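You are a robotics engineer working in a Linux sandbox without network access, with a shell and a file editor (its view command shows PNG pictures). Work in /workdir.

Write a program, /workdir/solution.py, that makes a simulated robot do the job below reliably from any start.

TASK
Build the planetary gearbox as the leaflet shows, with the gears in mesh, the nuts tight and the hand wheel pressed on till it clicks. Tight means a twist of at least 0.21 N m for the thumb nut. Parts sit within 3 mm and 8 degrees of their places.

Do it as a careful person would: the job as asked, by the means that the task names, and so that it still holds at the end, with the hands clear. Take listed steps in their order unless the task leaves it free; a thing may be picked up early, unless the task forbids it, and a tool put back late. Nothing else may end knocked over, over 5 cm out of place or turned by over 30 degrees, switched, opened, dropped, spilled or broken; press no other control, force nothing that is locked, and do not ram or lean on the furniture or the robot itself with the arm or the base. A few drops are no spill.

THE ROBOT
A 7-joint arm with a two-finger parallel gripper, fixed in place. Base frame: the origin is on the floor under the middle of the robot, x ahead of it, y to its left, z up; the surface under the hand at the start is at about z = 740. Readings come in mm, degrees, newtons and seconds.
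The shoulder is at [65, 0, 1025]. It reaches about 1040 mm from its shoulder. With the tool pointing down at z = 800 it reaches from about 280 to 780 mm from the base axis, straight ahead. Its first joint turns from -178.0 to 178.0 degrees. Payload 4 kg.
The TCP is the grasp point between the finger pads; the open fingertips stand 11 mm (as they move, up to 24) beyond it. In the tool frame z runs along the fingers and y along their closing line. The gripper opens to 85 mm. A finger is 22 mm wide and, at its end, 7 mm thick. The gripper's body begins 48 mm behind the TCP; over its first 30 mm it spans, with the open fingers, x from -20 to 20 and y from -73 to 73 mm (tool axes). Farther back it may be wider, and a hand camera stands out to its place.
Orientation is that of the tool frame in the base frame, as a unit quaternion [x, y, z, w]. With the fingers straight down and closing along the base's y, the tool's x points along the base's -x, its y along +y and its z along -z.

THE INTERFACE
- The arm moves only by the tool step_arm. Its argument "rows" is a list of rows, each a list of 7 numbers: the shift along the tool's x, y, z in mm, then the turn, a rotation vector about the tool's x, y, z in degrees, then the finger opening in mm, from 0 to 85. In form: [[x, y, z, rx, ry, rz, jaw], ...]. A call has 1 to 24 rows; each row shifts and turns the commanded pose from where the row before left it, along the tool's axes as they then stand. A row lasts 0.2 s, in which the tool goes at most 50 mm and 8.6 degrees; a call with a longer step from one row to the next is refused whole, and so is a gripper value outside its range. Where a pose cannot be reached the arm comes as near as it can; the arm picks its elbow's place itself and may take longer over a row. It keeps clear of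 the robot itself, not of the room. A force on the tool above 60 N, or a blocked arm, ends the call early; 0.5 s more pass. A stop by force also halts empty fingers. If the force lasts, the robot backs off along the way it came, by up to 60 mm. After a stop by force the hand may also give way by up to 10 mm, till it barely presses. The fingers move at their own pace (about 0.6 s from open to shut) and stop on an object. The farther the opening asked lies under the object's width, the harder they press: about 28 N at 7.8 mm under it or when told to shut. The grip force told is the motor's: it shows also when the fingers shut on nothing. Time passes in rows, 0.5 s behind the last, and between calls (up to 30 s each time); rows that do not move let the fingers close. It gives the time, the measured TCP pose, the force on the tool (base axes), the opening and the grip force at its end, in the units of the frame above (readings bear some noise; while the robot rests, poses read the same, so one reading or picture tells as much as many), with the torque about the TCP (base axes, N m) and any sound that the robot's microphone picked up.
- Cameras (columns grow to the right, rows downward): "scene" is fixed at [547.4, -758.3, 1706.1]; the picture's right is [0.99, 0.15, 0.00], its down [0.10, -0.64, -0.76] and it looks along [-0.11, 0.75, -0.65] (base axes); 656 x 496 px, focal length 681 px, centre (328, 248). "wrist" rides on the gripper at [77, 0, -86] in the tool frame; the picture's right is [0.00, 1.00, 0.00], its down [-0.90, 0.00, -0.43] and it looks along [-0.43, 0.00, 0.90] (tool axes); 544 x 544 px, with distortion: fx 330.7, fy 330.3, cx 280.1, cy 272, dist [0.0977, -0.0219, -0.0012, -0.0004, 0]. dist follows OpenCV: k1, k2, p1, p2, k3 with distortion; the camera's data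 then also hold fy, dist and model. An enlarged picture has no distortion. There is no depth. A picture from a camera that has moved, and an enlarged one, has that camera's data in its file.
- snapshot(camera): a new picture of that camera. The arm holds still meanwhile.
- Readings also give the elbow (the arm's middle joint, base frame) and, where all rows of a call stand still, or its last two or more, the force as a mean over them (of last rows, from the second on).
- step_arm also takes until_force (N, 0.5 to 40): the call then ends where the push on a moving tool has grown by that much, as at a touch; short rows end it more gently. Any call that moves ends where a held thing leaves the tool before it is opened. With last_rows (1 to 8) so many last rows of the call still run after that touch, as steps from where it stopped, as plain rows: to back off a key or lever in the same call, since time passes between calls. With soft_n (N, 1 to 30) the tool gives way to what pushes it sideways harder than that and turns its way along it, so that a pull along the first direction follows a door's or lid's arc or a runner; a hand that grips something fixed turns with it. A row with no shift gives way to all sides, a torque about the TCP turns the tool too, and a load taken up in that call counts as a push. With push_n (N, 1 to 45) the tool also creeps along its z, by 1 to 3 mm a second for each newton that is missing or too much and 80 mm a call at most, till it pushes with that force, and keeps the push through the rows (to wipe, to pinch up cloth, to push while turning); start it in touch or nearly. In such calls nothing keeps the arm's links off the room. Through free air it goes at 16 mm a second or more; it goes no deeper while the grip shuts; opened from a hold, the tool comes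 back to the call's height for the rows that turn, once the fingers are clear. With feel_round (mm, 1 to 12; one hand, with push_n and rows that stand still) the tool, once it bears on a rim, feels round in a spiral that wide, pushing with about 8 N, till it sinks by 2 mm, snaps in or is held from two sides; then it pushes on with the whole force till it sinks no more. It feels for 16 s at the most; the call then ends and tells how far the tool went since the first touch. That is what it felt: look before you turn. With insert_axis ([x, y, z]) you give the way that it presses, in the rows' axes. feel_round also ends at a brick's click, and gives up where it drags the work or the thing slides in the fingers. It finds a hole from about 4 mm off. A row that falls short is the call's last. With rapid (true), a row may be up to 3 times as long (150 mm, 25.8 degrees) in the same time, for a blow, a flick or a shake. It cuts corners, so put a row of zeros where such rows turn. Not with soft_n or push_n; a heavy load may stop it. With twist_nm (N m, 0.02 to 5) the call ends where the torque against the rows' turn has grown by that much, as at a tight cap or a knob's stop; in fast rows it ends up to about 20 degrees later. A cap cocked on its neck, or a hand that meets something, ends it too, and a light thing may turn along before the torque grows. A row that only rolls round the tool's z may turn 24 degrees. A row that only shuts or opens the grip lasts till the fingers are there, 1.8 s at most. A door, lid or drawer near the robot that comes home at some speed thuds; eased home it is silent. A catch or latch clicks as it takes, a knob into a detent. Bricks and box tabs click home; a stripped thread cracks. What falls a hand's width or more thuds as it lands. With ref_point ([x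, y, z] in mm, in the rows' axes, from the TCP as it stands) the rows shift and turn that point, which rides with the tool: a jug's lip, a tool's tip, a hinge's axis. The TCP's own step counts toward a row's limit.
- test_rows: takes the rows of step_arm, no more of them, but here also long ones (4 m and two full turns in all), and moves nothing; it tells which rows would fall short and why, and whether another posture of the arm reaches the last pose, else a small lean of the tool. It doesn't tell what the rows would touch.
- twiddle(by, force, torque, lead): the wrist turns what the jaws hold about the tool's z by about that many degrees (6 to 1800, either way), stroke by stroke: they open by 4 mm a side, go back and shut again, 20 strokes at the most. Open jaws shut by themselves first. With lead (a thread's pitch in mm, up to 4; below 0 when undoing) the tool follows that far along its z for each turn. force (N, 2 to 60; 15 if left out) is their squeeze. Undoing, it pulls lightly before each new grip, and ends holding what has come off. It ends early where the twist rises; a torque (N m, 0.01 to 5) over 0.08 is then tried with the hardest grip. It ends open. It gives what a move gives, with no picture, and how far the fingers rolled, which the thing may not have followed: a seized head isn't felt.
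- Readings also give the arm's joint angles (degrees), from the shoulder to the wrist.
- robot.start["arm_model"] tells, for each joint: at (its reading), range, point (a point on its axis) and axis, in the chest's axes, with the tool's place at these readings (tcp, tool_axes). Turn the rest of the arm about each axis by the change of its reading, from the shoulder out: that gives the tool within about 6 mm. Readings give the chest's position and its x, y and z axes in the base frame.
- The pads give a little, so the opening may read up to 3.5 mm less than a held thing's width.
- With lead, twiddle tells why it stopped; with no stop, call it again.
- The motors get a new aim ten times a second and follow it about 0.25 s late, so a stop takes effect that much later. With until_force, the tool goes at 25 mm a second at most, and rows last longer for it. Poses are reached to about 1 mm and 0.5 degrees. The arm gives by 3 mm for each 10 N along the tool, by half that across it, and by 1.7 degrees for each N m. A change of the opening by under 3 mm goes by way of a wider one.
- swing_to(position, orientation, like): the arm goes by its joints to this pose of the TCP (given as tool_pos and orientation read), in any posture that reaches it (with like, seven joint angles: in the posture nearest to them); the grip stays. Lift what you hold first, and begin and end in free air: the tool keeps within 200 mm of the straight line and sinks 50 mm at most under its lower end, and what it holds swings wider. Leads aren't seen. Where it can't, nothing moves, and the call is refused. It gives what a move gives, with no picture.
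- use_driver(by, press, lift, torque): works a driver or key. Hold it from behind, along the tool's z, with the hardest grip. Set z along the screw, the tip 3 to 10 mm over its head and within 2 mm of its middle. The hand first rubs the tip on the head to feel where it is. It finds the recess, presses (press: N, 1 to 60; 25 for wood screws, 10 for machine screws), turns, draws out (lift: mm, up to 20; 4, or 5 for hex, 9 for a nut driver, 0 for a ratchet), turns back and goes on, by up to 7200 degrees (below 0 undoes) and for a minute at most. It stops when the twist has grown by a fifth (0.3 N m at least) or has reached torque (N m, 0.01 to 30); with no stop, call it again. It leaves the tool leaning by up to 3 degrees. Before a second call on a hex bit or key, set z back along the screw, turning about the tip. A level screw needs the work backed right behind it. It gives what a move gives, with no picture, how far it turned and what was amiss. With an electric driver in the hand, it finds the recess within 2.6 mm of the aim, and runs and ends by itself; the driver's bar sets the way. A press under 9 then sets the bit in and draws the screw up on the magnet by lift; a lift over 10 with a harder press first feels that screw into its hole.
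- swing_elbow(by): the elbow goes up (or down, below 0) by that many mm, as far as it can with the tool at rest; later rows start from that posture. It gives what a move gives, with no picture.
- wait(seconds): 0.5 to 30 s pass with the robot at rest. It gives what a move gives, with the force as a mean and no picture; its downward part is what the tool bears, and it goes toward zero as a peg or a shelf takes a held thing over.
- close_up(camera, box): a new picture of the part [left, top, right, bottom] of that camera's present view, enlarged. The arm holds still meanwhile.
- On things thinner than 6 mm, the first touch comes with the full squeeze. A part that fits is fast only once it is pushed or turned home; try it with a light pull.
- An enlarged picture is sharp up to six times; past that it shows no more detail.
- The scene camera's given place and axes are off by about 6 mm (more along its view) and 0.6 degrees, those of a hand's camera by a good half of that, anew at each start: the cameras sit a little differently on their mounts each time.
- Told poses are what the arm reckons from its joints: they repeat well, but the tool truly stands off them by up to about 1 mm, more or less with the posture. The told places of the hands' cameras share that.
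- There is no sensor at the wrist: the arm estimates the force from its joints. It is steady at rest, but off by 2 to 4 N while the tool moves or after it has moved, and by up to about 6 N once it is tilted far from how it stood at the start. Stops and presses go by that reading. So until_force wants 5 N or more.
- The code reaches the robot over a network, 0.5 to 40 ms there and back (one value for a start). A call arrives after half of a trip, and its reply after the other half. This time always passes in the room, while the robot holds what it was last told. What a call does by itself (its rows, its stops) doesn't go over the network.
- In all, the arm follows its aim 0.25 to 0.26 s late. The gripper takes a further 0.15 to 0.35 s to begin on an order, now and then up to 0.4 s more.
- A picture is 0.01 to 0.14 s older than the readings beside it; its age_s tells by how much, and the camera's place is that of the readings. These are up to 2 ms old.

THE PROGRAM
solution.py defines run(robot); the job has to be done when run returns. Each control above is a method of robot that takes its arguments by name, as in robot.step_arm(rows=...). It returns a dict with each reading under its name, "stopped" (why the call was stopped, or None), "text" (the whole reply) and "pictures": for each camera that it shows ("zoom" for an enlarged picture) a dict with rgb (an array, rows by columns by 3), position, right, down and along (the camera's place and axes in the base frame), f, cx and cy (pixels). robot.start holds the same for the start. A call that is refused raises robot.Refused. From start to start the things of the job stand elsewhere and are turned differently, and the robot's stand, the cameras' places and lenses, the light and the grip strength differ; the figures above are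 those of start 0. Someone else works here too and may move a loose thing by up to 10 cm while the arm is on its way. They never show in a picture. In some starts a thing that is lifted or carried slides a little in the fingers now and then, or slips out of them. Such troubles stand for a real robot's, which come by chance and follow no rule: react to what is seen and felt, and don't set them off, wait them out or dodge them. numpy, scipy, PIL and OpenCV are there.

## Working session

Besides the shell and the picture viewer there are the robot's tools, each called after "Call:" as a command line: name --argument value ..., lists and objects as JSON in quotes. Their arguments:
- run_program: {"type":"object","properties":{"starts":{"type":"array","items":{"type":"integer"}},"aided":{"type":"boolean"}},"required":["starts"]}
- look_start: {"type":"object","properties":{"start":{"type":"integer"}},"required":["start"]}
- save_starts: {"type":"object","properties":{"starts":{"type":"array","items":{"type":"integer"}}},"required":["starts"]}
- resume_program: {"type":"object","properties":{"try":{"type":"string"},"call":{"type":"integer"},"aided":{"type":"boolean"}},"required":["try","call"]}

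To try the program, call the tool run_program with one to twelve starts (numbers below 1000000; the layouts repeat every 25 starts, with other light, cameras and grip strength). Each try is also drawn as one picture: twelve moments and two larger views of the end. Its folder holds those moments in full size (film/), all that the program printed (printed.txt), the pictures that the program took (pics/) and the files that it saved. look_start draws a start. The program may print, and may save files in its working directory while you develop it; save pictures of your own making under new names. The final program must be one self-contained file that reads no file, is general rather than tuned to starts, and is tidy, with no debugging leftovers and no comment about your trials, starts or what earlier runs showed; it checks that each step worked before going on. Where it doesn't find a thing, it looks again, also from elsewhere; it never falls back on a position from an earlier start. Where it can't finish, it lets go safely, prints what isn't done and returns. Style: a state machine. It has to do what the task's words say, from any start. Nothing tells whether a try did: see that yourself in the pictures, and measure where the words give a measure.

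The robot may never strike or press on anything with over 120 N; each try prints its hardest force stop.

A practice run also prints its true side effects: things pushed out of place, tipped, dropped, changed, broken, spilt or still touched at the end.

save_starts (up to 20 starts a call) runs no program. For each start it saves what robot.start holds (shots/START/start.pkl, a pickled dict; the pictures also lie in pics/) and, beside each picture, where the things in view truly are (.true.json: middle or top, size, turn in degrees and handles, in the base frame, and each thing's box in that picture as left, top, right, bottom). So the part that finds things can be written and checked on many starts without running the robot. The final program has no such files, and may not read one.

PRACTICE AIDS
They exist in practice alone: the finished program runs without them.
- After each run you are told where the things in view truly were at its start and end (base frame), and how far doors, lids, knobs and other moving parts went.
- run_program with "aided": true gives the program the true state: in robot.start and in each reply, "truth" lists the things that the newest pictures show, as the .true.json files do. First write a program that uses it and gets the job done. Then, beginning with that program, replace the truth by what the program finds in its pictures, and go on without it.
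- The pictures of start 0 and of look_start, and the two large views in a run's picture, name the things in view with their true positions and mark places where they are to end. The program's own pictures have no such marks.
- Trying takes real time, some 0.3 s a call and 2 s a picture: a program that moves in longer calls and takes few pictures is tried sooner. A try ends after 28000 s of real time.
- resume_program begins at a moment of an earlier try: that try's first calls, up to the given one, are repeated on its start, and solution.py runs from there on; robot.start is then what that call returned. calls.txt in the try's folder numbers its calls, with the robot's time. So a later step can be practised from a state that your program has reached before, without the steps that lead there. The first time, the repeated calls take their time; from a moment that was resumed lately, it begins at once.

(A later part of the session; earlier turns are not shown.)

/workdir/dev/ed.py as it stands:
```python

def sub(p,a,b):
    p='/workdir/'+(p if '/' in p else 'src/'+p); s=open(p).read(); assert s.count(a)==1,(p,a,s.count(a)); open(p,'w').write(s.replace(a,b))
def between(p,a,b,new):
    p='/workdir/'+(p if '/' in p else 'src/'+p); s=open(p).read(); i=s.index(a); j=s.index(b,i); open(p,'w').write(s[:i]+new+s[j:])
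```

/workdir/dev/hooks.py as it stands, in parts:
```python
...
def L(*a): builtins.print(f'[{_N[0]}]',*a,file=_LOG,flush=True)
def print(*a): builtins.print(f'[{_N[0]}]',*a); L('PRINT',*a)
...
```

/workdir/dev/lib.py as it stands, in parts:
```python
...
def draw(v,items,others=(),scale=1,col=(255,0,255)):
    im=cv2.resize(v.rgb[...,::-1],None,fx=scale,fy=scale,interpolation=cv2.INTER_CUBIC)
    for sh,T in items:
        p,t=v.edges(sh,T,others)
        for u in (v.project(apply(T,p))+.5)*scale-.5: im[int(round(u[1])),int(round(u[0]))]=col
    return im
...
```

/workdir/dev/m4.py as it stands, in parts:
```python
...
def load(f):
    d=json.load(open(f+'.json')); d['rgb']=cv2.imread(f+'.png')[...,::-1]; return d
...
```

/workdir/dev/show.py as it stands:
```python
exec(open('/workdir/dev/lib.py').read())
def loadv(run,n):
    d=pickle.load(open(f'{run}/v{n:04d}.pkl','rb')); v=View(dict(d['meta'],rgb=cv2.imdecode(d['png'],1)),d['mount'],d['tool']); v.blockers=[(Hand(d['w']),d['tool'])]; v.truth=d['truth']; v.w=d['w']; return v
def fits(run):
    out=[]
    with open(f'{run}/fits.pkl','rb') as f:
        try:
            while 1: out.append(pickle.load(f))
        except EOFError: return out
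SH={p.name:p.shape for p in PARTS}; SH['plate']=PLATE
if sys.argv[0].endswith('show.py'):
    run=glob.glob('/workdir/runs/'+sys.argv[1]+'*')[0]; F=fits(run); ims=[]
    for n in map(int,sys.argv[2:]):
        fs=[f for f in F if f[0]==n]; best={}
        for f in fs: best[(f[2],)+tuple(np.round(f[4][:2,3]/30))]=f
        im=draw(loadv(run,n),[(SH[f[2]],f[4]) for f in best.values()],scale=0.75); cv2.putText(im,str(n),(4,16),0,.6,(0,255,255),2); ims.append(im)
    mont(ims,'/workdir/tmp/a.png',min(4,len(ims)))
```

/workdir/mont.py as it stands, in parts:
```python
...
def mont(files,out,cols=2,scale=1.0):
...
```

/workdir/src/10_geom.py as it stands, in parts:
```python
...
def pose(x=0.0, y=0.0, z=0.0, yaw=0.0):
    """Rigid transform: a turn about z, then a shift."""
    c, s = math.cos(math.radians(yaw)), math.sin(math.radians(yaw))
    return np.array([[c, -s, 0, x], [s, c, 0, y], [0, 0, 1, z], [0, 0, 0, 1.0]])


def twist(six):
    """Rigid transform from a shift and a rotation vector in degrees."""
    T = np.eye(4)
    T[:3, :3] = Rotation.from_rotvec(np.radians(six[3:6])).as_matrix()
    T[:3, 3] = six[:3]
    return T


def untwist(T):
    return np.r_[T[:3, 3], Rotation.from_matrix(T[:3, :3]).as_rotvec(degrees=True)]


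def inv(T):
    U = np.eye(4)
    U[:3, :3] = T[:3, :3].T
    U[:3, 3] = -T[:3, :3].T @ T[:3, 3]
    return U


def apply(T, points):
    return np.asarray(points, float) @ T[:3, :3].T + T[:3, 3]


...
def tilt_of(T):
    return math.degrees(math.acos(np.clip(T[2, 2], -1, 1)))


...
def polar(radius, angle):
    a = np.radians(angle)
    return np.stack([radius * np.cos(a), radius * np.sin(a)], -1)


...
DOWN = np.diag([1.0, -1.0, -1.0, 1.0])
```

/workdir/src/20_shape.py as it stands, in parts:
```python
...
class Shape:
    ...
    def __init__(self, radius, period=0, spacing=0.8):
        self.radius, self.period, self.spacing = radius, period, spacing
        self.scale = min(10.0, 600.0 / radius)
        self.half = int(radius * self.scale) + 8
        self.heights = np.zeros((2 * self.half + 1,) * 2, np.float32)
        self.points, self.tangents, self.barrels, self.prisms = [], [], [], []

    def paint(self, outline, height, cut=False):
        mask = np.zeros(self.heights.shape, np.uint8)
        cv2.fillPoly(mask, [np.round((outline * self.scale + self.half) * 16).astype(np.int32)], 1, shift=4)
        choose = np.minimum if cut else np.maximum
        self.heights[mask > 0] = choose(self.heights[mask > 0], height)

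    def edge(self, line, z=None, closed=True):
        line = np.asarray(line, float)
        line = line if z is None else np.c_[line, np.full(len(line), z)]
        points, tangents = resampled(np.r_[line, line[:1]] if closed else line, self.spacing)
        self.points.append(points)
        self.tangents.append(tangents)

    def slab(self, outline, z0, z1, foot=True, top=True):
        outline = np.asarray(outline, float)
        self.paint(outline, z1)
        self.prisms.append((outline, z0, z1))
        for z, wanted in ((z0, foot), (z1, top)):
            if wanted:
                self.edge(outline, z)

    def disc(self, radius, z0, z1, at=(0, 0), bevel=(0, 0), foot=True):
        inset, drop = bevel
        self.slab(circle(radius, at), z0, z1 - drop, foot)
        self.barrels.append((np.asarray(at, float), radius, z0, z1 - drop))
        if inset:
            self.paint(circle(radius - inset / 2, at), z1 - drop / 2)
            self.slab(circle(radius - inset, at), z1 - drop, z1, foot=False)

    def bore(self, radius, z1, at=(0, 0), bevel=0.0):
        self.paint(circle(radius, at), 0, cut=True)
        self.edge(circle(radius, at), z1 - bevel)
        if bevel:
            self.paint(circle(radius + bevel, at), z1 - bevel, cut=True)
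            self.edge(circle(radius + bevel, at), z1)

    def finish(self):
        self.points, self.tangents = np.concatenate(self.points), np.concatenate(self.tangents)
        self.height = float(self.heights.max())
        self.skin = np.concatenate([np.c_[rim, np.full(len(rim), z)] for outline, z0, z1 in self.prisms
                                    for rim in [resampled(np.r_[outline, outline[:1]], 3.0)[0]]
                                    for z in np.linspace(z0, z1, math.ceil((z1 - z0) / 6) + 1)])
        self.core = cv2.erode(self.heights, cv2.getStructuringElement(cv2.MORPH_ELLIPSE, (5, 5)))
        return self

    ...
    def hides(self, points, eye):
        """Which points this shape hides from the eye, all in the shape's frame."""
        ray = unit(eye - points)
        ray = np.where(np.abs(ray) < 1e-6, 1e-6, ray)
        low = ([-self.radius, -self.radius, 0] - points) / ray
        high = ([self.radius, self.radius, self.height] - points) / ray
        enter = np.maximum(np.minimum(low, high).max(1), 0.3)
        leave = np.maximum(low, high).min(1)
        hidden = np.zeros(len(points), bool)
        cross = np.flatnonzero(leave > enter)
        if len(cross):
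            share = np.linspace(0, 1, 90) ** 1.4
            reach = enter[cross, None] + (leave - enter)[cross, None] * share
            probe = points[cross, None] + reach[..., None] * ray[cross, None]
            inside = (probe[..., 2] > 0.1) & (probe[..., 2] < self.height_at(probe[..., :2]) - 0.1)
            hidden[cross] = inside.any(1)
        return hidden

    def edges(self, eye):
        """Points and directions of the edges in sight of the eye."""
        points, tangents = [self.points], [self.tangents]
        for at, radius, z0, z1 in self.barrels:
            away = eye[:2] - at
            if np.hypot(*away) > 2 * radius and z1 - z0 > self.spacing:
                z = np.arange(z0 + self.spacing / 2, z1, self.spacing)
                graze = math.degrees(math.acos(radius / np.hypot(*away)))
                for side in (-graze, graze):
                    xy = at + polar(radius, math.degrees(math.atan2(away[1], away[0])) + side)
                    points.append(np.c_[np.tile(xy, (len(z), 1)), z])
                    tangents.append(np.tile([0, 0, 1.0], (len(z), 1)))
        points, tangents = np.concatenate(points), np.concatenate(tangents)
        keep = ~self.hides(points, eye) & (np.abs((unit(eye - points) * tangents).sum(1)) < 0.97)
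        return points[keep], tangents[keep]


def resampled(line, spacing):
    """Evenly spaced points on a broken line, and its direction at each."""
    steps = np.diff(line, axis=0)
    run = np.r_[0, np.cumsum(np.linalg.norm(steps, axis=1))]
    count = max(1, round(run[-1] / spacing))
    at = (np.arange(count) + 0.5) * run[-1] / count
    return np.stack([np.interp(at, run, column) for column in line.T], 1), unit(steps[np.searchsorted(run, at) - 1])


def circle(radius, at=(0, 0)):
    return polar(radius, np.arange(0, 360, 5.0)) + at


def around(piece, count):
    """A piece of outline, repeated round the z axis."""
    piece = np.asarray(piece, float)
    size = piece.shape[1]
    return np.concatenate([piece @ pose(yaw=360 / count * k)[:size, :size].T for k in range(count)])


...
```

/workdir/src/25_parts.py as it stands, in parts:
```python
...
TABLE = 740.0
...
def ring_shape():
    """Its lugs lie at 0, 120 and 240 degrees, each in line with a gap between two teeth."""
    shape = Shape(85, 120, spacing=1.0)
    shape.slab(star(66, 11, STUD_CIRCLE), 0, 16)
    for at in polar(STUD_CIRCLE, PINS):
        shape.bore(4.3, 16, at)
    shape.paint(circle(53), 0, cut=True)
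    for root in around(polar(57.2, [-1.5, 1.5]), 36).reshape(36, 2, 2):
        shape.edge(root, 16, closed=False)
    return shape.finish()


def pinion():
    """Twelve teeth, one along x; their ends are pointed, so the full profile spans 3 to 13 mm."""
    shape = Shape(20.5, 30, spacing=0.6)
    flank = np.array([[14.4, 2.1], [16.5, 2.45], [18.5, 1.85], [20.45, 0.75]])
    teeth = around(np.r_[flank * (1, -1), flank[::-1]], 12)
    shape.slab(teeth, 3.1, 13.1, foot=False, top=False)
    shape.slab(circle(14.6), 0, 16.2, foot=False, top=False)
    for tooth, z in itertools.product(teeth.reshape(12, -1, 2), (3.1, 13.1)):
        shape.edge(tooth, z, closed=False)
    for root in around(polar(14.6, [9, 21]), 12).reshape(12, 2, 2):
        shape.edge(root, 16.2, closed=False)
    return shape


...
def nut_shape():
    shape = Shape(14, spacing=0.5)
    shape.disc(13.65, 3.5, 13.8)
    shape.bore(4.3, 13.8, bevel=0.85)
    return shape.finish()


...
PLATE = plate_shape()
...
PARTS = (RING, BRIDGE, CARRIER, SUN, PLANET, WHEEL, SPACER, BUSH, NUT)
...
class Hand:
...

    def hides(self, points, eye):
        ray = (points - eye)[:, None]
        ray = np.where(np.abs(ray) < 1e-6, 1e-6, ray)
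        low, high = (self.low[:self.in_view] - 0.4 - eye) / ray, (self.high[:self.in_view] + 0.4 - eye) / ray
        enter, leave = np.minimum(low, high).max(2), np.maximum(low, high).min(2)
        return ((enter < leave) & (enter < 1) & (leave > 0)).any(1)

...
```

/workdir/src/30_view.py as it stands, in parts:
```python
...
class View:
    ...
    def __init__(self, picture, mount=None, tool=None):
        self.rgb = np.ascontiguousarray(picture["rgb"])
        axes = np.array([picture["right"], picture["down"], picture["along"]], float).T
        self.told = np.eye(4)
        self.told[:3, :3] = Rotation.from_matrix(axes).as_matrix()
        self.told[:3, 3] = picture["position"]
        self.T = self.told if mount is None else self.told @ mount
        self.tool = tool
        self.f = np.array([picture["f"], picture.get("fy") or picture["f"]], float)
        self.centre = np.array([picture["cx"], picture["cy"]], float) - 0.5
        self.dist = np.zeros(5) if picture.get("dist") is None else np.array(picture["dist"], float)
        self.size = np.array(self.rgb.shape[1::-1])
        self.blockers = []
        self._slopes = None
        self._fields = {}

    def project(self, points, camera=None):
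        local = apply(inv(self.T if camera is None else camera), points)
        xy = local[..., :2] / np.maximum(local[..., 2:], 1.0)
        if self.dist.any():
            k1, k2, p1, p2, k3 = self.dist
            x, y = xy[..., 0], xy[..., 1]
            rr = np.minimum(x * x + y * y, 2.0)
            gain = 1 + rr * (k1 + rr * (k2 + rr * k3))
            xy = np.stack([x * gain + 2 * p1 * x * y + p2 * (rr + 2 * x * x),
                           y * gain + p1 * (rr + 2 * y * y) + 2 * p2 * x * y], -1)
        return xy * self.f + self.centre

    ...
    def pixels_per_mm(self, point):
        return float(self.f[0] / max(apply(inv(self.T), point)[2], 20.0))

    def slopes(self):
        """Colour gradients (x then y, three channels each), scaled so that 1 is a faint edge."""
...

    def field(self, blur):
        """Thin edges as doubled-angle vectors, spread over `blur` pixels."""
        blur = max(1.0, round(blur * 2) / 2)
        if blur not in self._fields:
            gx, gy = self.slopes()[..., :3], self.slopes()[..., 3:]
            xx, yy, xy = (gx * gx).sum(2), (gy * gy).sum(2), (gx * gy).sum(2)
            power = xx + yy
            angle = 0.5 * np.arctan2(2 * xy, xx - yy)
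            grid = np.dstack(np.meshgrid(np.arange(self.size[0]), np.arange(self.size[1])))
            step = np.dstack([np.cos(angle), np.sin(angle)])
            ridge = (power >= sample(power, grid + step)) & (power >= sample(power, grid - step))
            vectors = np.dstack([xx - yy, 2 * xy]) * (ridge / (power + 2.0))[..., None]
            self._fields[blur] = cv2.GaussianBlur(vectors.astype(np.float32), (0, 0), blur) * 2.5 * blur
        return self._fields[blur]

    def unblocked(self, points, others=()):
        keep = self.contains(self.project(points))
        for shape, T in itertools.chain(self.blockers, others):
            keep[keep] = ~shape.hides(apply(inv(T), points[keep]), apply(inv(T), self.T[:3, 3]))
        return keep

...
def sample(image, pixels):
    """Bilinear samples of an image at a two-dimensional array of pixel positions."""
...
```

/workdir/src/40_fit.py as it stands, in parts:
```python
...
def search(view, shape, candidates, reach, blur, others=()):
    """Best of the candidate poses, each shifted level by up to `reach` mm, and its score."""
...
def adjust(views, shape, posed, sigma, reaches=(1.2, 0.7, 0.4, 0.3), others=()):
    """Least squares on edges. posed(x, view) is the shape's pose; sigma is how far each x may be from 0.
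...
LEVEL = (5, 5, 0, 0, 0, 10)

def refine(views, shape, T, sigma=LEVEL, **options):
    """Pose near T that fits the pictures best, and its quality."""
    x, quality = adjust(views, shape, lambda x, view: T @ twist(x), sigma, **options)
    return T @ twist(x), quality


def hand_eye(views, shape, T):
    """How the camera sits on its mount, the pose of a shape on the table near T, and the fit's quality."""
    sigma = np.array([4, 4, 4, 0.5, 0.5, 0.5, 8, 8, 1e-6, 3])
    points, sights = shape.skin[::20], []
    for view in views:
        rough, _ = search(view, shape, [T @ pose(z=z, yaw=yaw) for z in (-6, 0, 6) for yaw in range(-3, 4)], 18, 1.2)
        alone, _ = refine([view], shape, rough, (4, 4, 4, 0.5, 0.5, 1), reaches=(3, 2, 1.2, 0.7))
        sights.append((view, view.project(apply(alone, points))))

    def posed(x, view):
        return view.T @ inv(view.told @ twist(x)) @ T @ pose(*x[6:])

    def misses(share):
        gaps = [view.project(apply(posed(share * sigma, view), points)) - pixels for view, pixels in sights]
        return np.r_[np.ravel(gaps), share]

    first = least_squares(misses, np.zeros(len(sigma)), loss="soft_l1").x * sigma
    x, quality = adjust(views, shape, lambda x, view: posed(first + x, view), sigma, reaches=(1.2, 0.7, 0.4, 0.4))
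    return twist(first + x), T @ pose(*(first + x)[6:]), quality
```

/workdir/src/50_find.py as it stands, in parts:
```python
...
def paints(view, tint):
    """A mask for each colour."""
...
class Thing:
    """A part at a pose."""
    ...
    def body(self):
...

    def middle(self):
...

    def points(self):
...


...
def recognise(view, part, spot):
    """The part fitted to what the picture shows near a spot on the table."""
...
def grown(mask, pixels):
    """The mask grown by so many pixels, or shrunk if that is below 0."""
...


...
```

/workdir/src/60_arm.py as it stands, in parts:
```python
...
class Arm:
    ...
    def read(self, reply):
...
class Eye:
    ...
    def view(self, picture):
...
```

View /workdir/tmp/a.png

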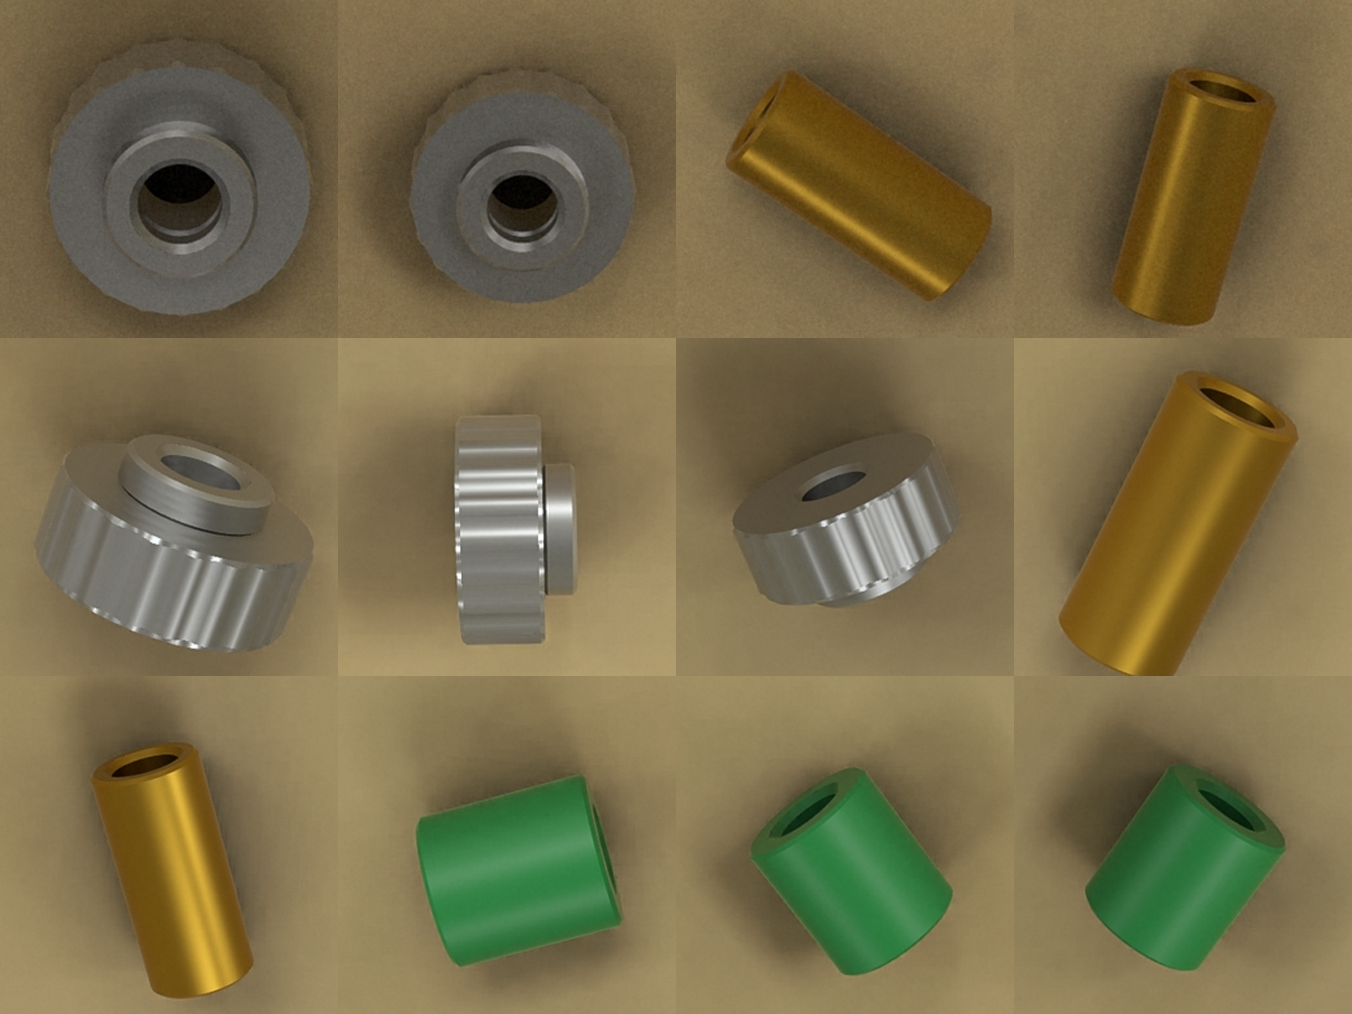

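```bash
cd /workdir && cp -r src src_v13 && cat > dev/t.py <<'E'
exec(open('/workdir/dev/ed.py').read())
f='20_shape.py'
sub(f,"""        self.points, self.tangents, self.barrels""","""        self.floors = self.heights + 1000
        self.points, self.tangents, self.barrels""")
between(f,"    def paint(","    def edge(",'''    def paint(self, outline, z0, z1, cut=False):
        """Fills the outline from z0 to z1, or cuts away what it holds outside that span."""
        mask = np.zeros(self.heights.shape, np.uint8)
        cv2.fillPoly(mask, [np.round((outline * self.scale + self.half) * 16).astype(np.int32)], 1, shift=4)
        low, high = (np.maximum, np.minimum) if cut else (np.minimum, np.maximum)
        self.floors[mask > 0] = low(self.floors[mask > 0], z0)
        self.heights[mask > 0] = high(self.heights[mask > 0], z1)

''')
sub(f,"self.paint(outline, z1)","self.paint(outline, z0, z1)")
sub(f,"at), z1 - drop / 2)","at), z0, z1 - drop / 2)")
between(f,"    def bore(","    def finish(",'''    def bore(self, radius, z1, at=(0, 0), bevel=0.0):
        self.paint(circle(radius, at), z1, 0, cut=True)
        self.paint(circle(radius + bevel, at), bevel, z1 - bevel, cut=True)
        for extra in sorted({0.0, bevel}):
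            self.edge(circle(radius + extra, at), z1 - bevel + extra)
            self.edge(circle(radius + extra, at), bevel - extra)

''')
between(f,"        self.core = ","    def hides(",'''        brush = cv2.getStructuringElement(cv2.MORPH_ELLIPSE, (5, 5))
        self.floors, self.heights = cv2.dilate(self.floors, brush), cv2.erode(self.heights, brush)
        self.middle = np.array([0, 0, self.height / 2])
        self.sights = {}
        return self

    def holds(self, points):
        """Which points lie inside the shape."""
        cell = np.clip(np.round(points[..., :2] * self.scale).astype(int) + self.half, 0, 2 * self.half)
        at, z = (cell[..., 1], cell[..., 0]), points[..., 2]
        return (z > self.floors[at] + 0.1) & (z < self.heights[at] - 0.1)

''')
between(f,"            probe = points[cross, None]","        return hidden",'''            hidden[cross] = self.holds(points[cross, None] + reach[..., None] * ray[cross, None]).any(1)
''')
sub(f,"""        return points[keep], tangents[keep]

""","""        return points[keep], tangents[keep]

    def sight(self, side):
        \"\"\"A fixed number of the edge points and directions that show from one of the SIDES.\"\"\"
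        if side not in self.sights:
            edges = np.array(self.edges(self.middle + 220 * SIDES[side]), np.float32)
            self.sights[side] = edges[:, np.linspace(0, edges.shape[1] - 1, 110).astype(int)]
        return self.sights[side]


def sphere(count):
    \"\"\"Directions spread evenly all round.\"\"\"
    z = np.linspace(1, -1, count)
    return np.c_[polar(np.sqrt(1 - z * z), 137.508 * np.arange(count)), z]


SIDES = sphere(200)

""")
f='25_parts.py'
sub(f,"shape.paint(circle(53), 0, cut=True)","shape.paint(circle(53), 16, 0, cut=True)")
sub(f,"""    for root in around(polar(14.6, [9, 21]), 12).reshape(12, 2, 2):
        shape.edge(root, 16.2, closed=False)""","""    for root, z in itertools.product(around(polar(14.6, [9, 21]), 12).reshape(12, 2, 2), (0, 16.2)):
        shape.edge(root, z, closed=False)""")
sub(f,"""    shape.disc(13.65, 3.5, 13.8)
""","""    shape.disc(7.95, 0.4, 3.9)
    shape.disc(13.65, 3.9, 13.8)
""")
E
python3 dev/t.py; sed -n 1,75p src/20_shape.py | head -0; grep -h "fit refit\|seated" runs/013_*/dev.log | python3 -c "
import sys,re,collections,numpy as np
D=collections.defaultdict(list); last=None
for l in sys.stdin:
    m=re.search(r'refit (.*) q=([\d.]+)',l)
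    if m: last=(m[1],float(m[2])); continue
    d=list(map(float,re.search(r'seated \[(.*)\]',l)[1].split())); D[last[0]].append([last[1],np.hypot(*d[:2]),d[2]])
for k,v in D.items(): v=np.array(v); print(k,len(v),'q',np.percentile(v[:,0],[0,50,100]).round(2),'xy',np.percentile(v[:,1],[50,100]).round(2),'z',np.percentile(v[:,2],[0,50,100]).round(2))
"; grep -h " fit " runs/013_*/dev.log | python3 -c "
import sys,re,collections,numpy as np
D=collections.defaultdict(list)
for l in sys.stdin:
    m=re.search(r'fit (.*) q=([\d.]+)',l); D[m[1]].append(float(m[2]))
for k in sorted(D): print(k,len(D[k]),np.percentile(D[k],[0,5,50,100]).round(2))
"
```

```text
planet carrier 12 q [0.8  0.83 0.88] xy [0.35 0.52] z [-0.24  0.1   0.6 ]
planet bush 35 q [0.92 0.97 0.99] xy [0.73 1.44] z [0.25 0.65 1.71]
ring gear 11 q [0.82 0.86 0.9 ] xy [0.4 0.7] z [0.47 0.69 0.95]
planet gear 29 q [0.84 0.89 0.94] xy [0.63 1.11] z [0.1  0.5  0.98]
sun gear 9 q [0.83 0.85 0.89] xy [0.53 0.64] z [0.4  0.56 0.9 ]
spacer 27 q [0.9  0.93 0.97] xy [0.38 0.72] z [0.34 0.7  1.51]
bearing bridge 9 q [0.75 0.79 0.81] xy [0.35 0.7 ] z [0.47 0.97 1.29]
thumb nut 27 q [0.8  0.89 0.94] xy [0.42 1.32] z [-0.15  0.49  1.07]
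hand wheel 9 q [0.6  0.64 0.82] xy [0.83 1.48] z [-0.32  0.93  2.45]
find_seat plate 176 [0.8  0.83 0.89 0.98]
hand_eye plate 60 [0.84 0.85 0.88 0.9 ]
look_at_load bearing bridge 11 [0.9  0.9  0.92 0.95]
look_at_load hand wheel 10 [0.84 0.84 0.88 0.93]
look_at_load planet bush 39 [0.25 0.84 0.94 0.99]
look_at_load planet carrier 12 [0.89 0.9  0.94 0.95]
look_at_load planet gear 47 [0.58 0.6  0.89 0.96]
look_at_load ring gear 11 [0.69 0.73 0.8  0.89]
look_at_load spacer 28 [0.69 0.74 0.92 1.  ]
look_at_load sun gear 13 [0.73 0.75 0.82 0.87]
look_at_load thumb nut 32 [0.83 0.88 0.92 0.96]
measure bearing bridge 22 [0.81 0.85 0.92 0.97]
measure hand wheel 20 [0.72 0.74 0.82 0.89]
measure planet bush 81 [0.19 0.91 0.98 0.99]
measure planet carrier 26 [0.   0.74 0.87 0.94]
measure planet gear 84 [0.85 0.87 0.92 0.95]
measure ring gear 22 [0.53 0.57 0.74 0.95]
measure spacer 58 [0.01 0.91 0.96 1.  ]
measure sun gear 28 [0.   0.82 0.86 0.88]
measure thumb nut 68 [0.85 0.87 0.92 0.97]
refit bearing bridge 9 [0.75 0.76 0.79 0.81]
refit hand wheel 9 [0.6  0.6  0.64 0.82]
refit planet bush 35 [0.92 0.94 0.97 0.99]
refit planet carrier 93 [0.65 0.72 0.81 0.93]
refit planet gear 29 [0.84 0.85 0.89 0.94]
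refit ring gear 11 [0.82 0.82 0.86 0.9 ]
refit spacer 27 [0.9  0.9  0.93 0.97]
refit sun gear 9 [0.83 0.83 0.85 0.89]
refit thumb nut 27 [0.8  0.8  0.89 0.94]
```

```bash
cd /workdir && cat > dev/t.py <<'E'
exec(open('/workdir/dev/ed.py').read())
f='30_view.py'
between(f,"        self._slopes = None","    def project(",'''        self._slopes = self._ridges = None

''')
between(f,"    def field(","    def unblocked(",'''    def field(self, blur, wanted=True):
        """Thin edges, where wanted, as doubled-angle vectors spread over `blur` pixels."""
        if self._ridges is None:
            gx, gy = self.slopes()[..., :3], self.slopes()[..., 3:]
            xx, yy, xy = (gx * gx).sum(2), (gy * gy).sum(2), (gx * gy).sum(2)
            power = xx + yy
            angle = 0.5 * np.arctan2(2 * xy, xx - yy)
            grid = np.dstack(np.meshgrid(np.arange(self.size[0]), np.arange(self.size[1])))
            step = np.dstack([np.cos(angle), np.sin(angle)])
            ridge = (power >= sample(power, grid + step)) & (power >= sample(power, grid - step))
            self._ridges = (np.dstack([xx - yy, 2 * xy]) * (ridge / (power + 2.0))[..., None]).astype(np.float32)
        blur = max(1.0, blur)
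        return cv2.GaussianBlur(self._ridges * np.atleast_3d(wanted), (0, 0), blur) * 2.5 * blur

''')
f='40_fit.py'
between(f,"def refine(","def hand_eye(",'''def refine(views, shape, T, sigma=LEVEL, pivot=None, **options):
    """Pose near T that fits the pictures best, and its quality; sigma goes by the axes of the pivot."""
    pivot = pose(*T[:3, 3]) if pivot is None else pivot
    offset = inv(pivot) @ T
    x, quality = adjust(views, shape, lambda x, view: pivot @ twist(x) @ offset, sigma, **options)
    return pivot @ twist(x) @ offset, quality


''')
open('/workdir/src/55_hunt.py','w').write('''

# ---------------------------------------------------------------- parts in any pose


def clues(view, paint, others, blur):
    """Picture of the edges that the other bodies don't account for, with the nearness of a paint as third layer."""
    scale, lines = view.pixels_per_mm(view.subject), np.zeros(paint.shape, bool)
    for shape, T in others:
        column, row = np.round(view.project(apply(T, view.edges(shape, T)[0]))).astype(int).T
        lines[row, column] = True
    nearness = cv2.GaussianBlur(grown(paint, blur * scale).astype(np.float32), (0, 0), blur * scale)
    return np.dstack([view.field(blur * scale, ~grown(lines, 0.7 * scale)), nearness]).astype(np.float32)


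def support(view, layers, shape, poses):
    """How well a close-up's clues bear out each of many poses."""
    local = (inv(view.T) @ poses).astype(np.float32)
    turns, shifts = local[:, :3, :3].transpose(0, 2, 1), local[:, None, :3, 3]
    eyes = -(shifts @ local[:, :3, :3])[:, 0] - shape.middle
    sides, which = np.unique(np.argmax(eyes @ SIDES.T, axis=1), return_inverse=True)
    sights = np.array([shape.sight(side) for side in sides])[which]
    points, tangents = sights[:, 0] @ turns + shifts, sights[:, 1] @ turns
    xy = points[..., :2] / np.maximum(points[..., 2:], 1)
    ax, ay = np.moveaxis(tangents[..., :2] - xy * tangents[..., 2:], 2, 0)
    found = sample(layers, xy * view.f + view.centre)
    edges = (found[..., 0] * (ay * ay - ax * ax) - found[..., 1] * 2 * ax * ay) / (ax * ax + ay * ay + 1e-6)
    return (np.clip(edges, -0.2, 1) + found[..., 2]).mean(1)


def hunt(views, paints, shape, poses, others, blurs):
    """Climbs from many guessed poses to the few that fit the close-ups and their paint masks best."""
    random, kept = np.random.default_rng(len(poses)), 240
    for blur in blurs:
        layers = [clues(view, paint, others, blur) for view, paint in zip(views, paints)]

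        def scores(poses):
            return np.concatenate([sum(support(view, layer, shape, some) for view, layer in zip(views, layers))
                                   for some in np.array_split(poses, len(poses) // 2000 + 1)])

        poses, kept = poses[np.argsort(-scores(poses))[:kept]], max(kept // 2, 16)
        for spread in (1.0, 1.0, 0.7, 0.7, 0.4):
            steps = random.normal(0, spread * blur, (len(poses), 12, 6)) * np.repeat([0.7, 45 / shape.size], 3)
            steps[:, 0] = 0
            brood = poses[:, None] @ pose(*shape.middle) @ twist(steps) @ pose(*-shape.middle)
            merit = scores(brood.reshape(-1, 4, 4)).reshape(len(poses), -1)
            poses = brood[np.arange(len(poses)), merit.argmax(1)][np.argsort(-merit.max(1))]
    return poses[:4]


def fallen_poses(views, paints, shape, spot, reach, count=60000):
    """Guesses at how a dropped part lies near a spot, each touching a place where the pictures show its paint."""
    random = np.random.default_rng(count)
    places = random.uniform([-reach, -reach, 0], [reach, reach, 100], (30000, 8, 3)) + [*spot[:2], TABLE]
    votes = sum(sample(paint.astype(np.float32), view.project(places)) for view, paint in zip(views, paints))
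    weights = (30.0 ** votes).ravel().astype(float)
    places = random.choice(places.reshape(-1, 3), count, p=weights / weights.sum())
    tilts = np.abs(random.normal(0, 14, count))
    if shape.radius < 30:
        tilts = np.where(random.random(count) < 0.5, random.uniform(0, 180, count), random.choice([0, 90, 90, 180], count))
    poses = np.tile(np.eye(4), (count, 1, 1))
    spins = random.uniform(0, 360, (2, count))
    poses[:, :3, :3] = Rotation.from_euler("zyz", np.c_[spins[0], tilts, spins[1]], degrees=True).as_matrix()
    poses[:, :3, 3] = places - (poses[:, :3, :3] @ random.choice(shape.skin, count)[..., None])[..., 0]
    return poses


def find_fallen(views, paints, part, spot, reach, others):
    """The part in whatever pose fits best near a spot, from close-ups taken on several sides."""
    shape = part.shape
    guesses = fallen_poses(views, paints, shape, spot, reach)
    poses = hunt(views, paints, shape, guesses, others, np.geomspace(1.8 + shape.size / 30, 0.5, 5))
    things = [Thing(part, *refine(views, shape, T, (3, 3, 3, 8, 8, 8), others=others))
              for T in (*poses[:2], poses[0] @ shape.flip, poses[0] @ pose(z=4) @ shape.flip)]
    return max(things, key=lambda thing: thing.quality)
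''')
sub('10_geom.py','''    """Rigid transform from a shift and a rotation vector in degrees."""
    T = np.eye(4)
    T[:3, :3] = Rotation.from_rotvec(np.radians(six[3:6])).as_matrix()
    T[:3, 3] = six[:3]
    return T''','''    """Rigid transform from a shift and a rotation vector in degrees; also for a stack of them."""
    six = np.asarray(six, float)
    T = np.tile(np.eye(4), (*six.shape[:-1], 1, 1))
    T.reshape(-1, 4, 4)[:, :3, :3] = Rotation.from_rotvec(np.radians(six[..., 3:6]).reshape(-1, 3)).as_matrix()
    T[..., :3, 3] = six[..., :3]
    return T''')
sub('20_shape.py','''        self.middle = np.array([0, 0, self.height / 2])
''','''        self.middle, self.size = np.array([0, 0, self.height / 2]), max(self.radius, self.height / 2)
        self.flip = pose(z=self.height) @ DOWN
''')
E
python3 dev/t.py; cat > dev/h1.py <<'E'
exec(open('/workdir/dev/show.py').read())
import re,time,zlib
def state(run,n=None):
    fs=sorted(glob.glob(run+'/s0*.z')); f=[x for x in fs if n is None or int(x.split('/')[-1][1:5])<=n][-1]
    return pickle.loads(zlib.decompress(open(f,'rb').read()))[2]
if sys.argv[0].endswith('h1.py'):
  ims=[]
  for run in sorted(glob.glob('runs/014_*')):
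    V=[(int(m[1]),json.loads(m[2])) for m in re.finditer(r'VIEWS (\d+) (.*)',open(run+'/dev.log').read())]
    for k in range(0,len(V),3):
        st=state(run,V[k][0]); tint=st['bench']['tint']; t=V[k][1]; part=next(p for p in PARTS if p.name==t['name'])
        views=[loadv(run,n) for n,_ in V[k:k+3]]; c=np.array(t['centre'])
        for v in views: v.subject=c
        t0=time.time(); th=find_fallen(views,[paints(v,tint)[part.paint] for v in views],part,c+[9,-12,0],60,[(PLATE,st['bench']['plate'])])
        up=Thing(part,*refine([views[1]],part.shape,recognise(views[1],part,c).T,reaches=(.8,.5,.3)))
        print(run[-2:],V[k][0],part.name,t['tilt'],'->',round(tilt_of(th.T),1),th.middle()-c,f'q={th.quality:.2f} upright q={up.quality:.2f} {time.time()-t0:.1f}s',flush=True)
        ims.append(draw(views[1],[th.body()])[122:422,122:422])
  mont(ims,'tmp/a.png',5)
E
python3 dev/h1.py
```

```text
30 107 thumb nut 180 -> 179.7 [0.44 0.38 0.41] q=0.82 upright q=0.51 5.5s
30 222 planet bush 90 -> 90.6 [-0.14 -0.55  0.37] q=0.61 upright q=0.28 4.0s
34 101 spacer 90 -> 89.0 [-0.28  0.66  0.92] q=0.74 upright q=0.30 3.8s
34 130 planet bush 90 -> 89.8 [-0.52  0.42  0.47] q=0.67 upright q=0.20 3.3s
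34 159 thumb nut 90 -> 90.2 [0.12 0.76 0.48] q=0.80 upright q=0.23 3.8s
34 188 spacer 90 -> 91.4 [-0.1   0.16  0.27] q=0.69 upright q=0.22 4.9s
35 101 planet bush 90 -> 91.8 [0.45 0.54 0.34] q=0.61 upright q=0.21 4.8s
35 130 planet bush 90 -> 89.8 [0.27 0.39 0.44] q=0.70 upright q=0.13 4.9s
51 67 spacer 90 -> 89.2 [-1.1  -0.17  0.83] q=0.64 upright q=0.23 4.6s
51 96 thumb nut 180 -> 179.8 [-1.89  0.03  0.78] q=0.78 upright q=0.50 5.1s
51 125 thumb nut 180 -> 179.7 [-1.46 -0.32  1.14] q=0.78 upright q=0.50 4.4s
51 205 spacer 90 -> 89.2 [ 0.18 -0.41  1.25] q=0.64 upright q=0.24 3.6s
51 310 planet bush 90 -> 90.3 [-1.39 -0.18  1.23] q=0.72 upright q=0.16 4.5s
```

View /workdir/tmp/a.png

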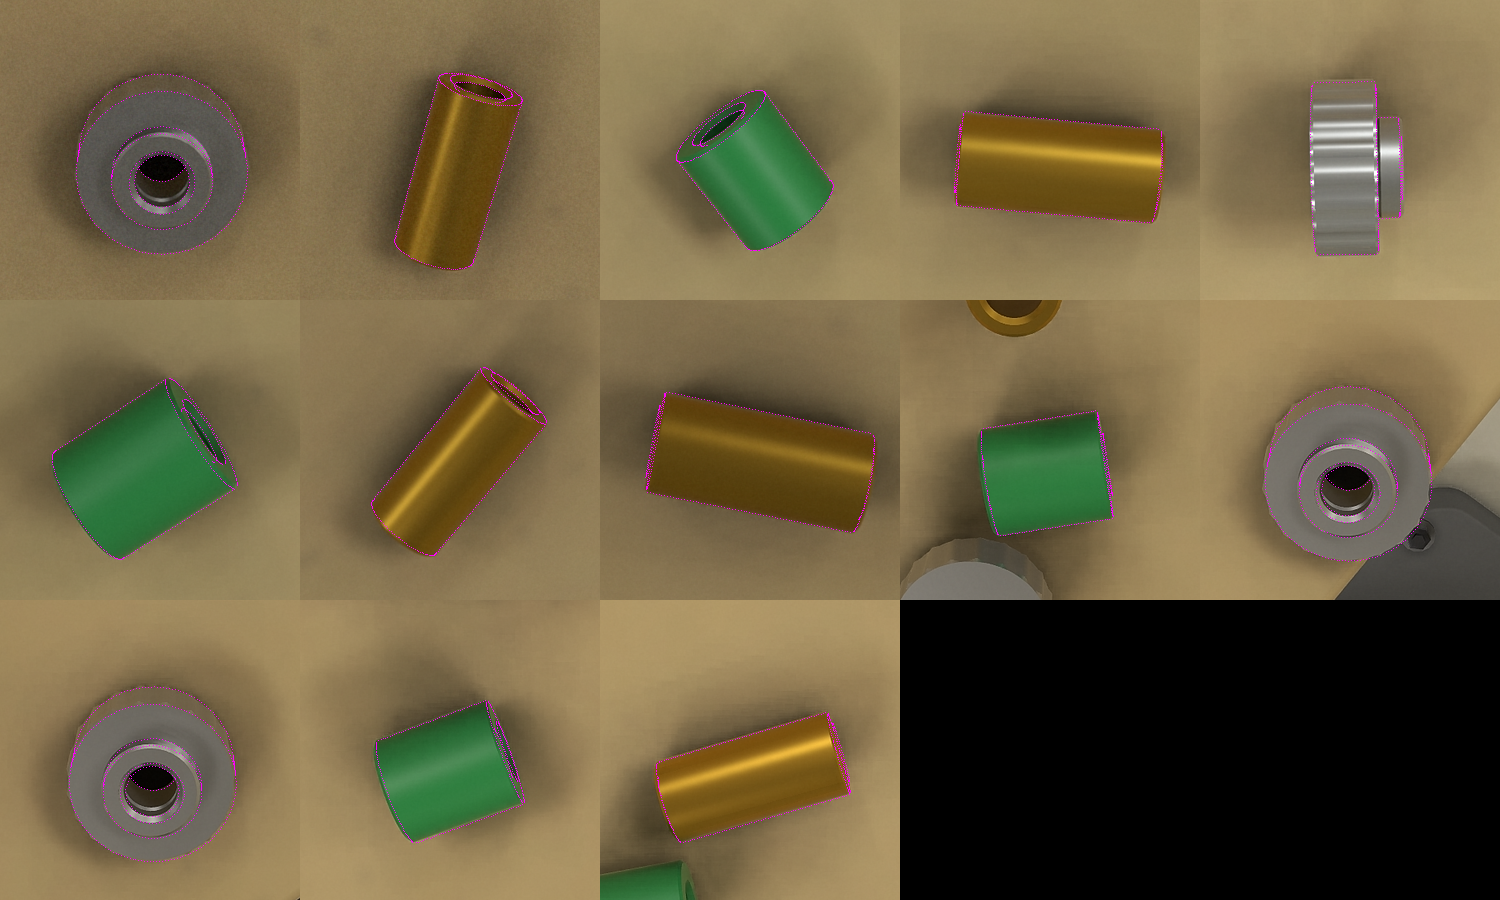

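```bash
cd /workdir && cat >> src/55_hunt.py <<'E'


def find_held(view, paint, load):
    """The load as it now sits in the fingers, in the tool's frame; it may have slid, tipped or spun."""
    shape, pads = load.part.shape, view.tool @ pose(z=18)
    options = dict(sigma=(2, 2, 0.8, 0.8, 0.8, 3), pivot=pads, reaches=(1.0, 0.7, 0.5, 0.3, 0.25))
    T, quality = refine([view], shape, search(view, shape, [view.tool @ load.T], 2, 0.3)[0], **options)
    if quality < 0.85 or np.linalg.norm(T[:3, 3] - (view.tool @ load.T)[:3, 3]) > 1:
        random = np.random.default_rng(0)
        slides = random.normal(0, [1.5, 0.5, 6, 1.5, 5, 1], (8000, 6)) * random.uniform(0, 1.6, (8000, 1))
        spins = random.uniform(-1, 1, (8000, 6)) * [0, 0, 0, 0, 0, 15 * (shape.radius < 30)]
        guesses = pads @ twist(slides) @ inv(pads) @ view.tool @ load.T @ twist(spins)
        for guess in hunt([view], [paint], shape, guesses, [], (0.9, 0.5, 0.3))[:2]:
            other, merit = refine([view], shape, guess, **options)
            if merit > quality + 0.04:
                T, quality = other, merit
    return Thing(load.part, inv(view.tool) @ T, quality)
E
cat > dev/h2.py <<'E'
exec(open('/workdir/dev/h1.py').read())
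ims=[]
for s,ns in ((33,(131,176)),(31,(180,)),(25,(59,)),(34,(449,)),(35,(246,)),(52,(325,472)),(53,None)):
    run=f'runs/013_start{s}'; tint=state(run)['bench']['tint']
    for n,fn,name,T,U,q in fits(run):
        if fn=='look_at_load' and (ns is None or n in ns):
            v=loadv(run,n); part=next(p for p in PARTS if p.name==name); L=state(run,n)['load']['T']; v.subject=apply(v.tool@L,part.shape.middle)
            t0=time.time(); th=find_held(v,paints(v,tint)[part.paint],Thing(part,L)); P=pose(z=18)
            print(s,n,name,f'{q:.2f} -> {th.quality:.2f}',th.T[:3,3]-L[:3,3],untwist(th.T@inv(L))[3:],f'{time.time()-t0:.1f}s',flush=True)
            if ns: ims.append(draw(v,[(part.shape,v.tool@th.T)],scale=.65))
mont(ims,'tmp/a.png',4)
E
python3 dev/h2.py
```

```text
33 131 planet bush 0.40 -> 0.97 [ 0.05  0.09 14.88] [ -0.18   0.32 -21.46] 0.6s
33 176 ring gear 0.69 -> 0.81 [ 0.23 -0.13  3.57] [ 0.89 -2.54 -0.76] 0.7s
31 180 planet gear 0.63 -> 0.92 [ 0.78 -0.02 -1.72] [ 0.22  0.24 -7.51] 0.7s
25 59 planet carrier 0.94 -> 0.94 [-0.17 -0.02  1.68] [ 0.02 -3.35 -0.05] 0.7s
34 449 thumb nut 0.93 -> 0.91 [ 1.36 -0.25 -2.25] [-0.57 -0.09 -0.28] 0.6s
35 246 planet gear 0.93 -> 0.93 [ 1.07  0.08 -1.54] [-0.15  0.37  0.25] 0.6s
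52 325 spacer 0.69 -> 0.73 [-0.95  0.    0.63] [ 1.06  2.69 13.43] 0.6s
52 472 thumb nut 0.83 -> 0.86 [ 0.1   0.31 -1.19] [-1.75  0.3   0.  ] 0.5s
53 105 planet carrier 0.93 -> 0.93 [ 0.86 -0.17 -0.97] [ 0.02  0.1  -0.37] 0.6s
53 128 planet bush 0.92 -> 0.92 [-0.33  0.   -0.2 ] [-0.08  0.07 -0.08] 0.1s
53 153 planet bush 0.93 -> 0.93 [ 0.01 -0.02 -0.42] [ 0.05  0.02 -0.04] 0.1s
53 177 planet bush 0.92 -> 0.92 [ 0.1  -0.   -0.48] [-0.19  0.14  0.13] 0.1s
53 201 ring gear 0.78 -> 0.79 [-1.18  0.03 -0.56] [-0.12 -0.21  0.14] 0.6s
53 226 planet gear 0.86 -> 0.86 [-0.06 -0.04 -0.76] [ 0.09  0.17 -0.03] 0.2s
53 250 planet gear 0.89 -> 0.89 [ 0.07 -0.05 -0.7 ] [ 0.1  -0.08  0.21] 0.2s
53 274 planet gear 0.89 -> 0.90 [ 0.86 -0.04 -0.87] [-0.08  0.04  0.21] 0.6s
53 292 planet gear 0.86 -> 0.86 [ 0.37  0.15 -0.32] [-0.41 -0.16  0.16] 0.2s
53 316 sun gear 0.86 -> 0.86 [ 0.56  0.05 -0.73] [-0.07 -0.24  0.02] 0.2s
53 335 sun gear 0.83 -> 0.84 [ 0.98 -0.06 -1.26] [ 0.09  0.   -0.  ] 0.6s
53 359 spacer 0.79 -> 0.81 [ 0.02 -0.02  0.2 ] [ 0.09 -0.08  0.09] 0.7s
53 383 spacer 0.76 -> 0.74 [-0.42  0.05  0.82] [-0.38  2.79  6.28] 0.6s
53 407 spacer 1.00 -> 1.00 [ 0.61  0.01 -0.55] [-0.09 -0.35 -0.05] 0.1s
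53 432 bearing bridge 0.90 -> 0.88 [-0.44 -0.04 -0.67] [ 0.05  0.04 -0.14] 0.1s
53 455 thumb nut 0.92 -> 0.91 [ 0.61 -0.04 -0.5 ] [0.29 0.01 0.1 ] 0.2s
53 482 thumb nut 0.89 -> 0.89 [ 0.51 -0.03 -1.71] [ 0.21  0.44 -0.07] 0.6s
53 508 thumb nut 0.92 -> 0.91 [-0.26 -0.01 -0.69] [ 0.02  0.16 -0.09] 0.1s
53 526 thumb nut 0.92 -> 0.92 [-0.16  0.   -0.22] [-0.07  0.41  0.02] 0.1s
53 553 hand wheel 0.88 -> 0.87 [ 0.54 -0.   -1.13] [-0.27  0.44 -0.39] 0.6s
```

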